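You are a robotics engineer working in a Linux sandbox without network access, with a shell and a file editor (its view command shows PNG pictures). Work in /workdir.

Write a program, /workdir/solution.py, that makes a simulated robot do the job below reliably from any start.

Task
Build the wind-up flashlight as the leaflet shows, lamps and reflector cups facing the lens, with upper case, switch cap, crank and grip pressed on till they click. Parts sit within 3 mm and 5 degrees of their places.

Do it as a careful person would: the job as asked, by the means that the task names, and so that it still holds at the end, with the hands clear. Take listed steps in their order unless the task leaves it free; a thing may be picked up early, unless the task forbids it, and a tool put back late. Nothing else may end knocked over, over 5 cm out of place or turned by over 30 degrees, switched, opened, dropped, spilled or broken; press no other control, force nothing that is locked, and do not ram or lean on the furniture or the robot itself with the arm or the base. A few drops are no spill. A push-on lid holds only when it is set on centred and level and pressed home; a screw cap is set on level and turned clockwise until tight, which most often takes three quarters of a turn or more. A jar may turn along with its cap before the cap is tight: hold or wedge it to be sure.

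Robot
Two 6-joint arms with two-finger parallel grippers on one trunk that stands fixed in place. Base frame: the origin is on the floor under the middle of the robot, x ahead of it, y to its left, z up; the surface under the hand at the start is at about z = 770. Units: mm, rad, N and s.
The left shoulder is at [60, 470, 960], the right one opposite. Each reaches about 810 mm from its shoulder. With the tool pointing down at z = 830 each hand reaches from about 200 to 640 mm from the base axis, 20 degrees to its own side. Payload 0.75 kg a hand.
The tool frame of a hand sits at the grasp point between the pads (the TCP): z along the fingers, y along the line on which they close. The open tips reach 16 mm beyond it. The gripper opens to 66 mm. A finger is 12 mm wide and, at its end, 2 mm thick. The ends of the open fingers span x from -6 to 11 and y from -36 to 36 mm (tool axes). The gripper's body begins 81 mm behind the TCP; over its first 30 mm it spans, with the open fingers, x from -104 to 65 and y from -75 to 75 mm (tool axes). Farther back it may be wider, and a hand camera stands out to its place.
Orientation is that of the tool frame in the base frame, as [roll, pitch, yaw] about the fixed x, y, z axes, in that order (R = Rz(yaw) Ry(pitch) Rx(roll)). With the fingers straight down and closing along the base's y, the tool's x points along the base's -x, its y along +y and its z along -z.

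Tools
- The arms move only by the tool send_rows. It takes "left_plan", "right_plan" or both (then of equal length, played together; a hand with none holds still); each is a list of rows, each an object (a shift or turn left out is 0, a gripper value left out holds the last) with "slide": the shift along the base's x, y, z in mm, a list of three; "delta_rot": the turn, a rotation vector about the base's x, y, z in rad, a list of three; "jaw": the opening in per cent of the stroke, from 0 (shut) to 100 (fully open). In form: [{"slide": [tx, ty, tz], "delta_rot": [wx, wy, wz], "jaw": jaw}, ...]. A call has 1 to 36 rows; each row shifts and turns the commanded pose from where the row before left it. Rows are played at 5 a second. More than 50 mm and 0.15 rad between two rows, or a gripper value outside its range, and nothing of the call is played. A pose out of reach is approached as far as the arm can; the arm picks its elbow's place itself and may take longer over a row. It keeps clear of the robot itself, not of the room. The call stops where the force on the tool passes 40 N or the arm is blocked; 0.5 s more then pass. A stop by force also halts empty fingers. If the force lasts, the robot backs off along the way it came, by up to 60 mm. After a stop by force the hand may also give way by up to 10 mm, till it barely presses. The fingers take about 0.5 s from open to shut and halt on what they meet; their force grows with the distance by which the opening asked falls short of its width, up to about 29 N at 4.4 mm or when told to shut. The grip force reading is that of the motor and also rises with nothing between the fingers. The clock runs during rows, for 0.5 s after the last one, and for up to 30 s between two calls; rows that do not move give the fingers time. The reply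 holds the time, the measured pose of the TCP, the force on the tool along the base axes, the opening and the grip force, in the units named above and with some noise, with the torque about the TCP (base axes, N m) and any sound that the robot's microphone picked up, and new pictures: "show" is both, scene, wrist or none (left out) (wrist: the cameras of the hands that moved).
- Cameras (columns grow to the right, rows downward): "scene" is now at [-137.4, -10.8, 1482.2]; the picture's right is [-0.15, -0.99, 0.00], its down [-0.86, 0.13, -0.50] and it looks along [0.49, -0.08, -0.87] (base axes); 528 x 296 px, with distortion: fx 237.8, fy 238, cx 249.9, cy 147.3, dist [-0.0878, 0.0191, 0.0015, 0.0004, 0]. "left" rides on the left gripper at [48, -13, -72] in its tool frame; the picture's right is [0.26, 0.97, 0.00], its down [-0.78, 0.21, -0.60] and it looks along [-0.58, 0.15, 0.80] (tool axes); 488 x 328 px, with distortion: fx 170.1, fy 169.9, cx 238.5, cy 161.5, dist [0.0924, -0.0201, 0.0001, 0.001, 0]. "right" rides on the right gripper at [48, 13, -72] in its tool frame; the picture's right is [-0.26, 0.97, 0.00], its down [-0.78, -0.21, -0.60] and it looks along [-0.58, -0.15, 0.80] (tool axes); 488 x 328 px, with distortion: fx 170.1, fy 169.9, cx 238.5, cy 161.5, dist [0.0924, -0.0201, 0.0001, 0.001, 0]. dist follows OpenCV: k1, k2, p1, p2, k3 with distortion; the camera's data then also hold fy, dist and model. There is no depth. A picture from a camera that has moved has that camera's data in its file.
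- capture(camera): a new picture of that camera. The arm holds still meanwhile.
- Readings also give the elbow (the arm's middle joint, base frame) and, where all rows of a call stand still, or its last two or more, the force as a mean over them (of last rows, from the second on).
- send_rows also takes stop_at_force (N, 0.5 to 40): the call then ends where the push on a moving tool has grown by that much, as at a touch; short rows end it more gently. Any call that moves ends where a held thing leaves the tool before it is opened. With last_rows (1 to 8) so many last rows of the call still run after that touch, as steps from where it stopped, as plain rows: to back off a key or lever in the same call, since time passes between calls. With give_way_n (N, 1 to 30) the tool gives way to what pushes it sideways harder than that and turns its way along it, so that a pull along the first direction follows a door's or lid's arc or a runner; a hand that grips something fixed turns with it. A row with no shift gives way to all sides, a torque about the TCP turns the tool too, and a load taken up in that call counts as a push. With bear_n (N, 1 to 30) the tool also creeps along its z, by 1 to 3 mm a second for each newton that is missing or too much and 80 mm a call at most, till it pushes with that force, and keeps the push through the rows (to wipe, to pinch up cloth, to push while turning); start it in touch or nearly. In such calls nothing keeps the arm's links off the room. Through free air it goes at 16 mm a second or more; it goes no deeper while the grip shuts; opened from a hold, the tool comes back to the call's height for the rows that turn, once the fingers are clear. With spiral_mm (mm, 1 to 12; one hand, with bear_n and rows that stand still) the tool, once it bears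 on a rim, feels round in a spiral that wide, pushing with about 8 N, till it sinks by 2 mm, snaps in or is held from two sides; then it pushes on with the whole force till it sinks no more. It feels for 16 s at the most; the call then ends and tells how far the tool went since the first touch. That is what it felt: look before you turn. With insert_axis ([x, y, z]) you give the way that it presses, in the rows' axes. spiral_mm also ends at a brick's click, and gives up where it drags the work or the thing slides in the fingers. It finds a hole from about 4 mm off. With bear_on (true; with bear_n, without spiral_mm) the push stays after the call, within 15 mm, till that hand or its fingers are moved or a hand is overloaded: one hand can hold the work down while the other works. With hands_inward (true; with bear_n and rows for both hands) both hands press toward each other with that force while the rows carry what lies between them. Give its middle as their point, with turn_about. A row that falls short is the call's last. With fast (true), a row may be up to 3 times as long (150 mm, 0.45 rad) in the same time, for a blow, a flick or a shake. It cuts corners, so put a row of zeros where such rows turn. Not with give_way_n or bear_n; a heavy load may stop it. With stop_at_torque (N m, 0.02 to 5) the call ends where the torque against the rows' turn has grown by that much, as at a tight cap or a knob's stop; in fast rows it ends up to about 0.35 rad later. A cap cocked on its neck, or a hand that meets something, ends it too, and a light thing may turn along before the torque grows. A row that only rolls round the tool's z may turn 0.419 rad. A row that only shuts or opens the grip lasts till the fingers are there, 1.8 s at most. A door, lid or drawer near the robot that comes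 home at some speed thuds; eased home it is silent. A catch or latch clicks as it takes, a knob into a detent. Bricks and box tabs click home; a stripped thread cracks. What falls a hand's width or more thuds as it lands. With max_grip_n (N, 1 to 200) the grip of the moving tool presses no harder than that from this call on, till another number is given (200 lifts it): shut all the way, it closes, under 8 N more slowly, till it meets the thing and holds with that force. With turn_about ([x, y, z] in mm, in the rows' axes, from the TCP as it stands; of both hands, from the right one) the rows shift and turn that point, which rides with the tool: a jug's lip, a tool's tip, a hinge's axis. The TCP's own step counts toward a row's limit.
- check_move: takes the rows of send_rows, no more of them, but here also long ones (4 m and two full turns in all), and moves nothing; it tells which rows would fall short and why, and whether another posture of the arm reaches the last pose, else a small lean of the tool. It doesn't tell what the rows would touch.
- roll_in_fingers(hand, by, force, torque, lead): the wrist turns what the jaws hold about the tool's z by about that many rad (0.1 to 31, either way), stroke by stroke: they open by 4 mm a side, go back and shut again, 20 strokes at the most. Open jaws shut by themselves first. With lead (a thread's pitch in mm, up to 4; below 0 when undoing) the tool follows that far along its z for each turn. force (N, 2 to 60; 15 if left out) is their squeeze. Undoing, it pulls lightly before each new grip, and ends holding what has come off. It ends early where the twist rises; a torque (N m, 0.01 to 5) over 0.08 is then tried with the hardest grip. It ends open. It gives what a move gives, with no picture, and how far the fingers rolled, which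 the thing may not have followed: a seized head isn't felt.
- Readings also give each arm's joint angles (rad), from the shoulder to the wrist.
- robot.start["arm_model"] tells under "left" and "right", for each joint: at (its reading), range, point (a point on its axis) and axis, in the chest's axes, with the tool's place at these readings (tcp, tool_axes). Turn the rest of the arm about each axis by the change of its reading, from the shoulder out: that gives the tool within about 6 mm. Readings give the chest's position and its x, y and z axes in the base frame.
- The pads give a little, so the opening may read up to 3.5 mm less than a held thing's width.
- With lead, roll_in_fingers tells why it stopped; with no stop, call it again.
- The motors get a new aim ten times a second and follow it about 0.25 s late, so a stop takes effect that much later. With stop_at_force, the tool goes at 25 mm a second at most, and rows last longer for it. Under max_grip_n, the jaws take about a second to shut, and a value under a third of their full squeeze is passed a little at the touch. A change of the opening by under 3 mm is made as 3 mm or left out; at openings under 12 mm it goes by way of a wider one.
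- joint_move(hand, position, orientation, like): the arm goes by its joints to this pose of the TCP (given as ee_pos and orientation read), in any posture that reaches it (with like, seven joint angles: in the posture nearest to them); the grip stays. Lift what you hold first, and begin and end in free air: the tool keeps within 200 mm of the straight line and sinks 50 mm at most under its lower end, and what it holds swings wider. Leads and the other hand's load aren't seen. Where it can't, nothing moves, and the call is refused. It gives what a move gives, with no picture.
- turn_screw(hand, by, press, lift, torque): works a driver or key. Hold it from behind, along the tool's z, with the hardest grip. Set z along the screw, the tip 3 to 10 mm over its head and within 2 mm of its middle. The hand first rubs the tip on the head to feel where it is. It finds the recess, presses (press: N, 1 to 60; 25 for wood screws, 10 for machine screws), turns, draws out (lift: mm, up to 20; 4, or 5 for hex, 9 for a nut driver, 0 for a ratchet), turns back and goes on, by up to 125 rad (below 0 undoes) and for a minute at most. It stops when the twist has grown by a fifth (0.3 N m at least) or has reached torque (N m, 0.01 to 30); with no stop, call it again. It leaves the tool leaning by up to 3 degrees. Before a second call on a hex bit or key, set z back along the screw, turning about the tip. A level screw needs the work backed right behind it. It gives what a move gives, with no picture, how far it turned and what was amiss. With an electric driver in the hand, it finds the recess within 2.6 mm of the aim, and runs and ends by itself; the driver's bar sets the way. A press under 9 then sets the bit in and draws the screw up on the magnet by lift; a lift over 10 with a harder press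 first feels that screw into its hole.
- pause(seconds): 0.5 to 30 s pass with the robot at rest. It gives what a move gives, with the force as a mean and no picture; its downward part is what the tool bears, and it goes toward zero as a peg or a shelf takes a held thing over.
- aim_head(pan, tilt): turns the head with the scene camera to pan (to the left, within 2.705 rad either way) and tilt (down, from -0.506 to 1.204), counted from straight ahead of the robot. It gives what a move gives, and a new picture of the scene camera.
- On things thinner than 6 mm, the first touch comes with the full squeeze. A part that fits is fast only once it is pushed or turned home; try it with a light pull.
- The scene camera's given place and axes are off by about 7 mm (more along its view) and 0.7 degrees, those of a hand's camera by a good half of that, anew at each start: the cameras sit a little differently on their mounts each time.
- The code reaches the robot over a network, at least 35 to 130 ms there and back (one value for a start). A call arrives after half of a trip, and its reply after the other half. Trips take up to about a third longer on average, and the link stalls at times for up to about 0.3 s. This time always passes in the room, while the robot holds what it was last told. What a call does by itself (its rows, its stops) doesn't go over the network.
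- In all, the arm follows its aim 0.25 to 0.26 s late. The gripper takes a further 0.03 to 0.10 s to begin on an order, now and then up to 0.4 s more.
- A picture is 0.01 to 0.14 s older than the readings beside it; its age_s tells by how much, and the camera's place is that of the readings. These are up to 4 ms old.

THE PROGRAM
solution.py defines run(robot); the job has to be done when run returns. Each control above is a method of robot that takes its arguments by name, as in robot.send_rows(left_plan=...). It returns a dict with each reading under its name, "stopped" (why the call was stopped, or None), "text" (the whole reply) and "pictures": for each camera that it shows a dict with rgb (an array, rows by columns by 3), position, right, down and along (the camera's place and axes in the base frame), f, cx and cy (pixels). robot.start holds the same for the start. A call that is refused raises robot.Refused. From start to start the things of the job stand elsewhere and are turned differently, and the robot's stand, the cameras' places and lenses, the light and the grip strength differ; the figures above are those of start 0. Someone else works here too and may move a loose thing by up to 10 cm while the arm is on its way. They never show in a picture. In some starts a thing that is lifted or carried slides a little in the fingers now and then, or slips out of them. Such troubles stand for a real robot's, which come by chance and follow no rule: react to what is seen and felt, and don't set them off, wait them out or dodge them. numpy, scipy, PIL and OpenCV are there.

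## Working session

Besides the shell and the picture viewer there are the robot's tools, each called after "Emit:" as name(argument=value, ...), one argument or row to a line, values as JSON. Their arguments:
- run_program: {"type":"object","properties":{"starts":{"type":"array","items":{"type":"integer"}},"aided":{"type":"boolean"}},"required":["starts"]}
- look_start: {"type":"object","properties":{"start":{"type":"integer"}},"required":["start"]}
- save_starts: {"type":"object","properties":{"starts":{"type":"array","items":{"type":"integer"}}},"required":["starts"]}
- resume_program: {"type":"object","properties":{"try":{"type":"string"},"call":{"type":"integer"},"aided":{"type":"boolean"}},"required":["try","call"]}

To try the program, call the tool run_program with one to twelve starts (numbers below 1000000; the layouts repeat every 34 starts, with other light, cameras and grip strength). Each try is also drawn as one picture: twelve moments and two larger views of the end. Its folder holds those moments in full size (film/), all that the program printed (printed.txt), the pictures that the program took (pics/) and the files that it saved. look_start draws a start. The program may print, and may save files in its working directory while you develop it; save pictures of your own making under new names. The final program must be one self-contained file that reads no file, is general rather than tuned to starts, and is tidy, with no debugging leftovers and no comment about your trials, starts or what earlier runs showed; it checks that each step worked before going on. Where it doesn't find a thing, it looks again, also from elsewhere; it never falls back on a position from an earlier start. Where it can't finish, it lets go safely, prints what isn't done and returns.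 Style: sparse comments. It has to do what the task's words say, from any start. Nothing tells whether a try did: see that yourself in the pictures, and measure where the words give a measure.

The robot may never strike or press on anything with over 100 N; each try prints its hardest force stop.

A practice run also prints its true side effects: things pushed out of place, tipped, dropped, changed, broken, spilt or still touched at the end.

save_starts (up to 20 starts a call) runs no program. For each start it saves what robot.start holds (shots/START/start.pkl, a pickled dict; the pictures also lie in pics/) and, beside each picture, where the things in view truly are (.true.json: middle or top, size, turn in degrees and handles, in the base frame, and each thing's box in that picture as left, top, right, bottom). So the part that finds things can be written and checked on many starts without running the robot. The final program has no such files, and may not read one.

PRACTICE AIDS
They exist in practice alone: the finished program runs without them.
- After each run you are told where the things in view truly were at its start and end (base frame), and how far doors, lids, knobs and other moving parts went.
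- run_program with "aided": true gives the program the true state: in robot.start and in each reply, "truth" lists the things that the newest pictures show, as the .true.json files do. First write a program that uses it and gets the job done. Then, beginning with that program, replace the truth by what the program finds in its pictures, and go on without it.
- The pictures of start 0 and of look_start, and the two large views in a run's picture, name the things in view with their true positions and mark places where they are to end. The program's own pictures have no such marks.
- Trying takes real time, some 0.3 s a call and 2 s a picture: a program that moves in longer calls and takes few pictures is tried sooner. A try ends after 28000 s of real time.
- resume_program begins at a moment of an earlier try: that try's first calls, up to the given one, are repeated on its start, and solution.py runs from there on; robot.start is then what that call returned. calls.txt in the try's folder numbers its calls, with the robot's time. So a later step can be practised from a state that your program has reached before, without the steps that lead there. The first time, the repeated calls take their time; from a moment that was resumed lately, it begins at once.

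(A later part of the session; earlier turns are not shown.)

```bash
cd /workdir; ls; wc -l src/*.py
```

```text
__pycache__
bench.pkl
boot.py
calib_bench.py
calib_bench2.py
calib_case.py
calib_finger.py
calib_parts.py
case_cal.pkl
crops.py
dev.py
findcase.py
kin.py
kinfit.py
layouts.json
lib0.py
mont.py
pics
pm.py
runs
shots
solution.py
src
src_old
start0
t1.py
t10.py
t11.py
t12.py
t13.py
t14.py
t15.py
t16.py
t17.py
t18.py
t19.py
t2.py
t20.py
t21.py
t22.py
t23.py
t24.py
t25.py
t26.py
t27.py
t28.py
t29.py
t3.py
t30.py
t31.py
t32.py
t4.py
t5.py
t6.py
t7.py
t8.py
t8b.py
t9.py
tab.py
up.py
v
xp.py
   82 src/a_geom.py
  126 src/b_shape.py
  284 src/c_view.py
  143 src/d_models.py
  112 src/e_kinematics.py
  182 src/f_arm.py
  237 src/g_plan.py
  227 src/h_search.py
  250 src/i_job.py
 1643 total
```

```bash
cd /workdir; cat src/a_geom.py src/b_shape.py src/d_models.py
```

```text
from copy import copy, deepcopy
from itertools import islice

import cv2
import numpy as np
from scipy.linalg import block_diag
from scipy.spatial.transform import Rotation

DEG = np.pi / 180
EX, EY, EZ = np.eye(3)


# ---------------------------------------------------------------- geometry

def norm(v):
    return float(np.linalg.norm(v))


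def unit(v):
    v = np.asarray(v, float)
    return v / (np.linalg.norm(v, axis=-1, keepdims=True) + 1e-12)


def rot(w):
    return cv2.Rodrigues(np.asarray(w, float))[0]


def rotvec(R):
    return Rotation.from_matrix(R).as_rotvec()


def frame(R=None, p=(0, 0, 0)):
    T = np.eye(4)
    if R is not None:
        T[:3, :3] = R
    T[:3, 3] = p
    return T


def shift(x=0.0, y=0.0, z=0.0):
    return frame(None, (x, y, z))


def turn(w):
    return frame(rot(w))


def inv(T):
    return frame(T[:3, :3].T, -T[:3, :3].T @ T[:3, 3])


def apply(T, X):
    return np.asarray(X, float) @ T[:3, :3].T + T[:3, 3]


def nudge(T, x):
    """T shifted by x[:3] and turned by x[3:] about its own origin, in outer axes."""
    return frame(rot(x[3:]) @ T[:3, :3], T[:3, 3] + x[:3])


def gap(A, B):
    """The nudge that takes B to A."""
    return np.r_[A[:3, 3] - B[:3, 3], rotvec(A[:3, :3] @ B[:3, :3].T)]


def align(a, b):
    """The shortest rotation that takes direction a to b."""
    a, b = unit(a), unit(b)
    axis = np.cross(a, b)
    if norm(axis) < 1e-9:
        axis = np.cross(a, EX if abs(a[0]) < 0.9 else EY)
    return rot(unit(axis) * np.arccos(np.clip(a @ b, -1, 1)))


def angle(a, b):
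    return float(np.arccos(np.clip(unit(a) @ unit(b), -1, 1)))


def wrap(a):
    return (a + np.pi) % (2 * np.pi) - np.pi


# ---------------------------------------------------------------- solid models

CORNERS = np.array([[x, y, z] for z in (0, 1) for y in (0, 1) for x in (0, 1)])
BLOCK_EDGES = np.array([(i, i + k) for k in (1, 2, 4) for i in range(8) if not i & k])
BLOCK_FACES = np.array([(0, 2, 6, 4), (1, 3, 7, 5), (0, 1, 5, 4), (2, 3, 7, 6), (0, 1, 3, 2), (4, 5, 7, 6)])
(VOID, TABLE, MAT, WOOD, ORANGE, STEEL, BRASS, GREEN, WHITE, YELLOW, RED, CYAN, BLACK, GREY, GLASS,
 HOLE, FINGER, MIRROR) = range(18)


def box(x, y, z, stuff):
    span = np.array([sorted(x), sorted(y), sorted(z)], float)
    return dict(corners=span[np.arange(3), CORNERS], stuff=stuff)


def rod(radius, z, stuff, at=(0, 0), bore=0.0, axes=None):
    """A cylinder or tube from z[0] to z[1] along the third of axes."""
    axes = np.eye(3) if axes is None else axes
    return dict(radius=radius, bore=bore, half=abs(z[1] - z[0]) / 2, stuff=stuff, axes=axes,
                centre=axes @ [at[0], at[1], (z[0] + z[1]) / 2])


class Shape:
    """A union of six-sided blocks and cylinders that can be ray-cast and gives its edges."""

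    def __init__(self, pieces, step=2.0):
        self.pieces = pieces
        blocks = [p for p in pieces if 'corners' in p]
        rods = [p for p in pieces if 'radius' in p]
        self.stuff = np.array([p['stuff'] for p in blocks + rods])
        self.corners = np.array([p['corners'] for p in blocks]).reshape(-1, 8, 3)
        quad = self.corners[:, BLOCK_FACES]
        normal = unit(np.cross(quad[:, :, 2] - quad[:, :, 0], quad[:, :, 3] - quad[:, :, 1]))
        middle = quad.mean(2)
        outward = ((middle - self.corners.mean(1, keepdims=True)) * normal).sum(-1, keepdims=True)
        self.normal = normal * np.sign(outward)
        self.offset = (self.normal * middle).sum(-1)
        self.radius, self.bore, self.half = (np.array([p[k] for p in rods], float) for k in ('radius', 'bore', 'half'))
        self.centre = np.array([p['centre'] for p in rods]).reshape(-1, 3)
        self.axes = np.array([p['axes'] for p in rods]).reshape(-1, 3, 3)
        self.points, self.tangents = self.fixed_edges(step)

    def fixed_edges(self, step):
        points, tangents = [], []

        def along(length, least):
            n = max(least, int(length / step))
            return (np.arange(n)[:, None] + 0.5) / n

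        for a, b in self.corners[:, BLOCK_EDGES].reshape(-1, 2, 3):
            t = along(norm(b - a), 1)
            points.append(a + t * (b - a))
            tangents.append(np.tile(unit(b - a), (len(t), 1)))
        for c, A, r0, r1, h in zip(self.centre, self.axes, self.radius, self.bore, self.half):
            for r, z in [(r, z) for r in (r0, r1) if r for z in (-h, h)]:
                t = 2 * np.pi * along(2 * np.pi * r, 12)
                points.append(c + r * (np.cos(t) * A[:, 0] + np.sin(t) * A[:, 1]) + z * A[:, 2])
                tangents.append(np.cos(t) * A[:, 1] - np.sin(t) * A[:, 0])
        self.runs = [along(2 * h, 1) * 2 - 1 for h in self.half]
        return np.vstack(points), np.vstack(tangents)

    def edges(self, eye):
        """Points and tangents of the sharp edges, and of the cylinders' outlines as seen from eye."""
        points, tangents = [self.points], [self.tangents]
        for c, A, r, h, t in zip(self.centre, self.axes, self.radius, self.half, self.runs):
            e = (eye - c) @ A
            spread = np.arccos(min(1.0, r / (np.hypot(e[0], e[1]) + 1e-9)))
            for a in np.arctan2(e[1], e[0]) + np.array([spread, -spread]):
                points.append(c + A @ [r * np.cos(a), r * np.sin(a), 0] + t * h * A[:, 2])
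                tangents.append(np.tile(A[:, 2], (len(t), 1)))
        return np.vstack(points), np.vstack(tangents)

    def distance(self, X):
        """About how far points are from the shape; below 0 inside it."""
        blocks = (np.einsum('pfi,ni->npf', self.normal, X) - self.offset).max(-1)
        local = np.einsum('npi,pij->npj', X[:, None] - self.centre, self.axes)
        rods = np.maximum(np.hypot(local[..., 0], local[..., 1]) - self.radius, np.abs(local[..., 2]) - self.half)
        return np.c_[blocks, rods].min(1)

    def cast(self, eye, rays):
        """For each ray: the parameter of its first hit (inf for none), the normal and the stuff there."""
        n = len(rays)
        every = np.arange(n)
        reach, normal, stuff = np.full(n, np.inf), np.zeros((n, 3)), np.zeros(n, int)
        if len(self.corners):
            slope = (self.normal.transpose(1, 0, 2) @ rays.T).astype(np.float32)
            t = (self.offset - self.normal @ eye).T[..., None].astype(np.float32) / (slope + 1e-12)
            entries = np.where(slope < 0, t, -1e9)
            enter, leave = entries.max(0), np.where(slope < 0, 1e9, t).min(0)
            enter[(enter > leave) | (enter < 0)] = np.inf
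            k = enter.argmin(0)
            reach, stuff = enter[k, every].astype(float), self.stuff[k]
            normal = self.normal[k, entries[:, k, every].argmax(0)]
        if len(self.radius):
            o = np.einsum('pi,pij->jp', eye - self.centre, self.axes)[..., None]
            d = self.axes.transpose(2, 0, 1) @ rays.T + 1e-12
            a = d[0] ** 2 + d[1] ** 2
            mid = -(o[0] * d[0] + o[1] * d[1]) / a
            rest = mid ** 2 - (o[0] ** 2 + o[1] ** 2) / a
            outer, inner = (np.sqrt(np.maximum(rest + r[:, None] ** 2 / a, 0)) for r in (self.radius, self.bore))
            level, thick = -o[2] / d[2], self.half[:, None] / np.abs(d[2])
            enter, leave = np.maximum(mid - outer, level - thick), np.minimum(mid + outer, level + thick)
            hollow = np.abs(enter - mid) < inner
            enter = np.where(hollow, mid + inner, enter)
            enter[(enter >= leave) | (enter < 0)] = np.inf
            k = enter.argmin(0)
            i = every[enter[k, every] < reach]
            k = k[i]
            reach[i], stuff[i] = enter[k, i], self.stuff[len(self.corners) + k]
            local = (o[:, k, 0] + reach[i] * d[:, k, i]).T
            flat = reach[i] == (level - thick)[k, i]
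            local = unit(np.where(flat[:, None], local * EZ, local * [1, 1, 0]))
            normal[i] = np.einsum('nij,nj->ni', self.axes[k], local * np.where(hollow[k, i], -1, 1)[:, None])
        return reach, normal, np.where(np.isfinite(reach), stuff, VOID)


def cast(bodies, rays):
    """First hits of rays from the origin on (shape, pose) pairs: depth, normal, stuff, index of the body."""
    n = len(rays)
    depth, normal, stuff, owner = np.full(n, 1e6), np.zeros((n, 3)), np.zeros(n, int), np.full(n, -1)
    for k, (shape, T) in enumerate(bodies):
        t, nrm, st = shape.cast(inv(T)[:3, 3], rays @ T[:3, :3])
        hit = t < depth
        depth[hit], normal[hit], stuff[hit], owner[hit] = t[hit], nrm[hit] @ T[:3, :3].T, st[hit], k
    return depth, normal, stuff, owner




# ---------------------------------------------------------------- the hand and the bench

def fingers(width):
    sections = [(16, -4.4, 5.3, 0, 1.5), (-6, -12.4, 9.4, 2.2, 11.9), (-40, -24.9, 17.5, 5.6, 23.1),
                (-44, -25, 24, 6, 25), (-70, -25, 27, 8, 28)]
    return [dict(stuff=FINGER, corners=np.array([[s[1 + i], side * (width / 2 + s[3 + j]), s[0]]
                                                 for s in pair for j in (0, 1) for i in (0, 1)]))
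            for pair in zip(sections, sections[1:]) for side in (-1, 1)]


def skin(pieces, step):
    """Points all over the faces of blocks."""
    points = []
    for a, b, c, d in np.array([p['corners'] for p in pieces])[:, BLOCK_FACES].reshape(-1, 4, 3):
        u, v = (np.linspace(0, 1, int(max(norm(e), norm(f)) / step) + 2) for e, f in ((b - a, c - d), (d - a, c - b)))
        u, v = (w.reshape(-1, 1) for w in np.meshgrid(u, v))
        points.append((a + u * (b - a)) * (1 - v) + (d + u * (c - d)) * v)
    return np.unique(np.vstack(points).round(1), axis=0)


TIPS = np.vstack([skin(fingers(0)[1:2], 4.0), skin(fingers(0)[3:8:2], 18.0)])
BODY = skin([box((-30, 40), (-62, 62), (-70, -112), VOID), box((20, 65), (-30, 30), (-70, -112), VOID),
             box((-104, 0), (-24, 24), (-108, -152), VOID), box((-35, 35), (-35, 35), (-112, -230), VOID)], 32.0)


def finger_points(width):
    one = TIPS + [0, width / 2, 0]
    return np.vstack([one, one * [1, -1, 1]])


# The bench has its origin under the middle of the lower case, on the mat; x points to the lens.
MAT_X, MAT_Y, MAT_THICK, TABLE_EDGE, TABLE_Z = (-279.5, 279.5), (-170, 49.5), 9.0, -190.0, 770.0
FLOOR, WALL = 3.5, 19.7
POSTS = [(-32, 17.1, 24.2), (-8, 21.8, 28.7), (18.1, 26.3, 33.1)]
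HOLDERS = 135, 195


def lower_case():
    pieces = [box((-75, 75), (-28, 28), (0, FLOOR), ORANGE), box((-75, -72), (-28, 28), (0, WALL), ORANGE),
              rod(14.2, (FLOOR, 8.3), ORANGE, (-52, 0), 12.4)]
    for s in (-1, 1):
        pieces += [box((-75, 75), (s * 28, s * 25), (0, WALL), ORANGE), rod(9.5, (FLOOR, 8.3), ORANGE, (34.1, s * 15.2), 7.9)]
        pieces += [box(x, (s * 20.7, s * 27), (FLOOR, 17.6), ORANGE) for x in ((46.3, 48.3), (52.3, 54.3), (67.3, 69.2), (73.2, 75))]
    for x, shoulder_z, top in POSTS:
        pieces += [rod(3.5, (FLOOR, shoulder_z), ORANGE, (x, 0)), rod(1.3, (shoulder_z, top), STEEL, (x, 0))]
    return pieces


def fixtures():
    pieces = [box(MAT_X, MAT_Y, (-MAT_THICK, 0), MAT), box((138.5, 146.5), (-122, -98), (0, 7.8), WOOD)]
    for s in (-1, 1):
        pieces += [box((s * 75.9, s * 83.8), (-36.8, 36.8), (0, 6.3), WOOD)]
        pieces += [box((s * 20, s * 83.8), (t * 28.9, t * 36.8), (0, 6.3), WOOD) for t in (-1, 1)]
        pieces += [box((x + s * 1.9, x + s * 7), (-20, 20), (0, 8.5), WOOD) for x in HOLDERS]
    return pieces


BENCH = Shape(fixtures() + lower_case(), 3.0)
TABLE_TOP = Shape([box((-900, 900), (-300, 600), (-40, -MAT_THICK), TABLE)], 1000)
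I4 = np.eye(4)


# ---------------------------------------------------------------- the parts

def hold(at, width, cost=0.0, across=EY, pitch=(-60, 60), depth=3):
    """A family of grasps round a point: the fingers close along across and come in at any pitch about it."""
    poses = []
    for a in np.arange(pitch[0], pitch[1] + 1, 7.5) * DEG:
        z = rot(unit(across) * a) @ -EZ
        for y in unit(across), -unit(across):
            R = np.c_[np.cross(y, z), y, z]
            poses.append((frame(R, at - R @ (PAD - EZ * depth)), width, cost))
    return poses


class Kind:
    """A sort of part, with its origin under its middle as built and x toward the lens.

    plain: the support of a fit that is plainly right; entry: how far above its seat it begins to engage; ups: what points up when it rests on a flat top."""

    def __init__(self, colour, pieces, holds, entry, ups, spins=False, flips=(), clicks=False):
        self.colour, self.entry, self.spins, self.clicks = colour, entry, spins, clicks
        self.shape, self.ups = Shape(pieces, 1.5), unit(ups)
        self.plain = {MIRROR: 0.32, STEEL: 0.21, GREY: 0.24, WHITE: 0.26, GLASS: 0.33, BLACK: 0.18}.get(colour, 0.15)
        low, high = self.shape.points.min(0), self.shape.points.max(0)
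        self.middle, self.size = (low + high) / 2, high - low
        self.radius = np.linalg.norm(self.shape.points - self.middle, axis=1).max()
        flips = [I4] + [shift(*self.middle) @ turn(axis * np.pi) @ shift(*-self.middle) for axis in flips]
        self.turns = np.array([F @ turn(EZ * a) for F in flips for a in np.arange(0, 360, 10 if spins else 360) * DEG])
        holds = [h for h in sum(holds, []) if self.shape.distance(apply(h[0], finger_points(h[1] + 3))).min() > 1.2]
        self.grasps, self.widths, self.costs = map(np.array, zip(*holds))


def gear(colour, radius, hub, height):
    pieces = [rod(radius, (0, 3.3), colour, bore=1.6), rod(hub, (3.3, height), colour, bore=1.6 * (colour != RED))]
    holds = [hold((0, 0, z), 2 * hub, cost) for z, cost in ((min(height - 4.5, 13), 0), (height - 2, 0.7))]
    holds.append(hold((0, 0, 1.6), 2 * radius, 3, pitch=(-180, 175)))
    return Kind(colour, pieces, holds, 7.5, [EZ, -EZ, (3.3 - height, 0, hub - radius)], spins=True)


def plate(colour, half, pieces, flips):
    holds = [hold((0, 0, z), 48, cost, pitch=(-90, 90)) for z, cost in ((25, 0.6), (28, 1.0))]
    holds += [hold((0, y, z), 2 * half, cost + abs(y) / 30, EX) for y in (-14, 0, 14) for z, cost in ((24, 0), (28, 0.5))]
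    pieces = [box((-half, half), (-24, 24), (0, 31), colour)] + pieces
    return Kind(colour, pieces, holds, 16.5, [EZ, EX, -EX, EY], flips=flips)


def peg(colour, pieces, width, heights, entry, **more):
    holds = [hold((0, 0, z), width, cost, pitch=pitch) for z, cost, pitch in heights]
    return Kind(colour, pieces, holds, entry, [EZ, EX, -EZ], spins=True, **more)


PAD = np.array([0.45, 0, 16])
LAMPS, SIDEWAYS = (-15, 0, 15), np.c_[EY, EZ, EX]
ABOVE, BELOW, ANY = (-90, 90), (90, 270), (-180, 175)
DYNAMO = Kind(STEEL, [rod(12, (0, 13), STEEL), rod(4.3, (13, 24), BRASS)],
              [hold((0, 0, 10), 24, 0, pitch=ANY), hold((0, 0, 12), 24, 0.6), hold((0, 0, 18.5), 8.6, 0.5), hold((0, 0, 21), 8.6, 1)],
              5.1, [EZ, EX], spins=True)
CELL = peg(GREEN, [rod(7.5, (0, 21), GREEN)], 15, [(15, 0, ABOVE), (17.5, 0.4, ABOVE), (20, 1.2, ABOVE)], 5.1, flips=[EY])
BOARD = plate(GREEN, 1.5, [box((1.5, 1.7), (y - 3.3, y + 3.3), (12.2, 18.8), YELLOW) for y in LAMPS], [EX])
LENS = plate(GLASS, 1.5, [], [EX, EY, EZ])
REFLECTOR = plate(MIRROR, 6, [rod(r, (s * 6, s * 6.05), HOLE, (y, 15.5), axes=SIDEWAYS)
                             for y in LAMPS for s, r in ((-1, 2.9), (1, 7))], [EX])
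UPPER_CASE = Kind(BLACK, [box((-75, 75), (-28, 28), (16.2, 19.2), BLACK), box((-75, -72), (-28, 28), (0, 18.2), BLACK),
                          rod(6.25, (19.2, 19.25), HOLE, (18, 0)), rod(2, (19.2, 25.5), STEEL, (52, 0))]
                  + [box((-75, 75), (s * 28, s * 25), (0, 18.2), BLACK) for s in (-1, 1)],
                  [hold((x, 0, 11), 56, (x / 35) ** 2) for x in (-40, -20, 0, 20, 40)], 16, [EZ, -EZ], clicks=True)
CAP = peg(CYAN, [rod(7, (0, 9), CYAN), rod(2.5, (-0.05, 0), HOLE)], 14,
          [(5.5, 0, ABOVE), (7.5, 0.4, ABOVE), (3.5, 0, BELOW), (1.5, 0.4, BELOW)], 6, clicks=True)
GRIP = peg(BLACK, [rod(7.3, (0, 15.7), BLACK), rod(5.8, (15.7, 18), BLACK)], 14.6,
           [(9.5, 0, ANY), (12, 0.3, ABOVE)], 8.6, clicks=True)
CRANK = Kind(GREY, [rod(8.8, (0, 14.4), GREY, bore=4.9), rod(8.8, (12.4, 14.4), GREY),
                    box((-57.6, -6), (-4.3, 4.3), (7.8, 13.4), GREY), rod(2, (13.4, 22), STEEL, (-52.5, 0))],
             [hold((0, 0, 9), 17.6, abs(a) / 60, rot(EZ * a * DEG) @ EY, ANY) for a in (-35, -18, 0, 18, 35)]
             + [hold((-52.5, 0.4 * s, 18.6), 4, 2, EX, sorted((45 * s, 53 * s)), 0) for s in (-1, 1)] + [hold((0, 0, 1), 17.6, 2, EX, BELOW)],
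             9, [(0.16, 0, 1), (0.078, 1, 0), (0.078, -1, 0), (-0.127, 0, -1)], clicks=True)
STEPS = [('dynamo', DYNAMO, (-52, 0, FLOOR)), ('first cell', CELL, (34.1, 15.2, FLOOR)), ('second cell', CELL, (34.1, -15.2, FLOOR)),
         ('small gear', gear(WHITE, 15.8, 5.8, 18), (-32, 0, 17.1)), ('middle gear', gear(YELLOW, 17.8, 5.8, 14), (-8, 0, 21.8)),
         ('drive gear', gear(RED, 19.6, 4.5, 25.5), (18.1, 0, 26.3)), ('lamp board', BOARD, (50.3, 0, FLOOR)),
         ('reflector', REFLECTOR, (60.8, 0, FLOOR)), ('lens', LENS, (71.25, 0, FLOOR)), ('upper case', UPPER_CASE, (0, 0, 20)),
         ('switch cap', CAP, (52, 0, 39.3)), ('crank', CRANK, (18.1, 0, 43.3)), ('grip', GRIP, (-34.4, 0, 57))]
```

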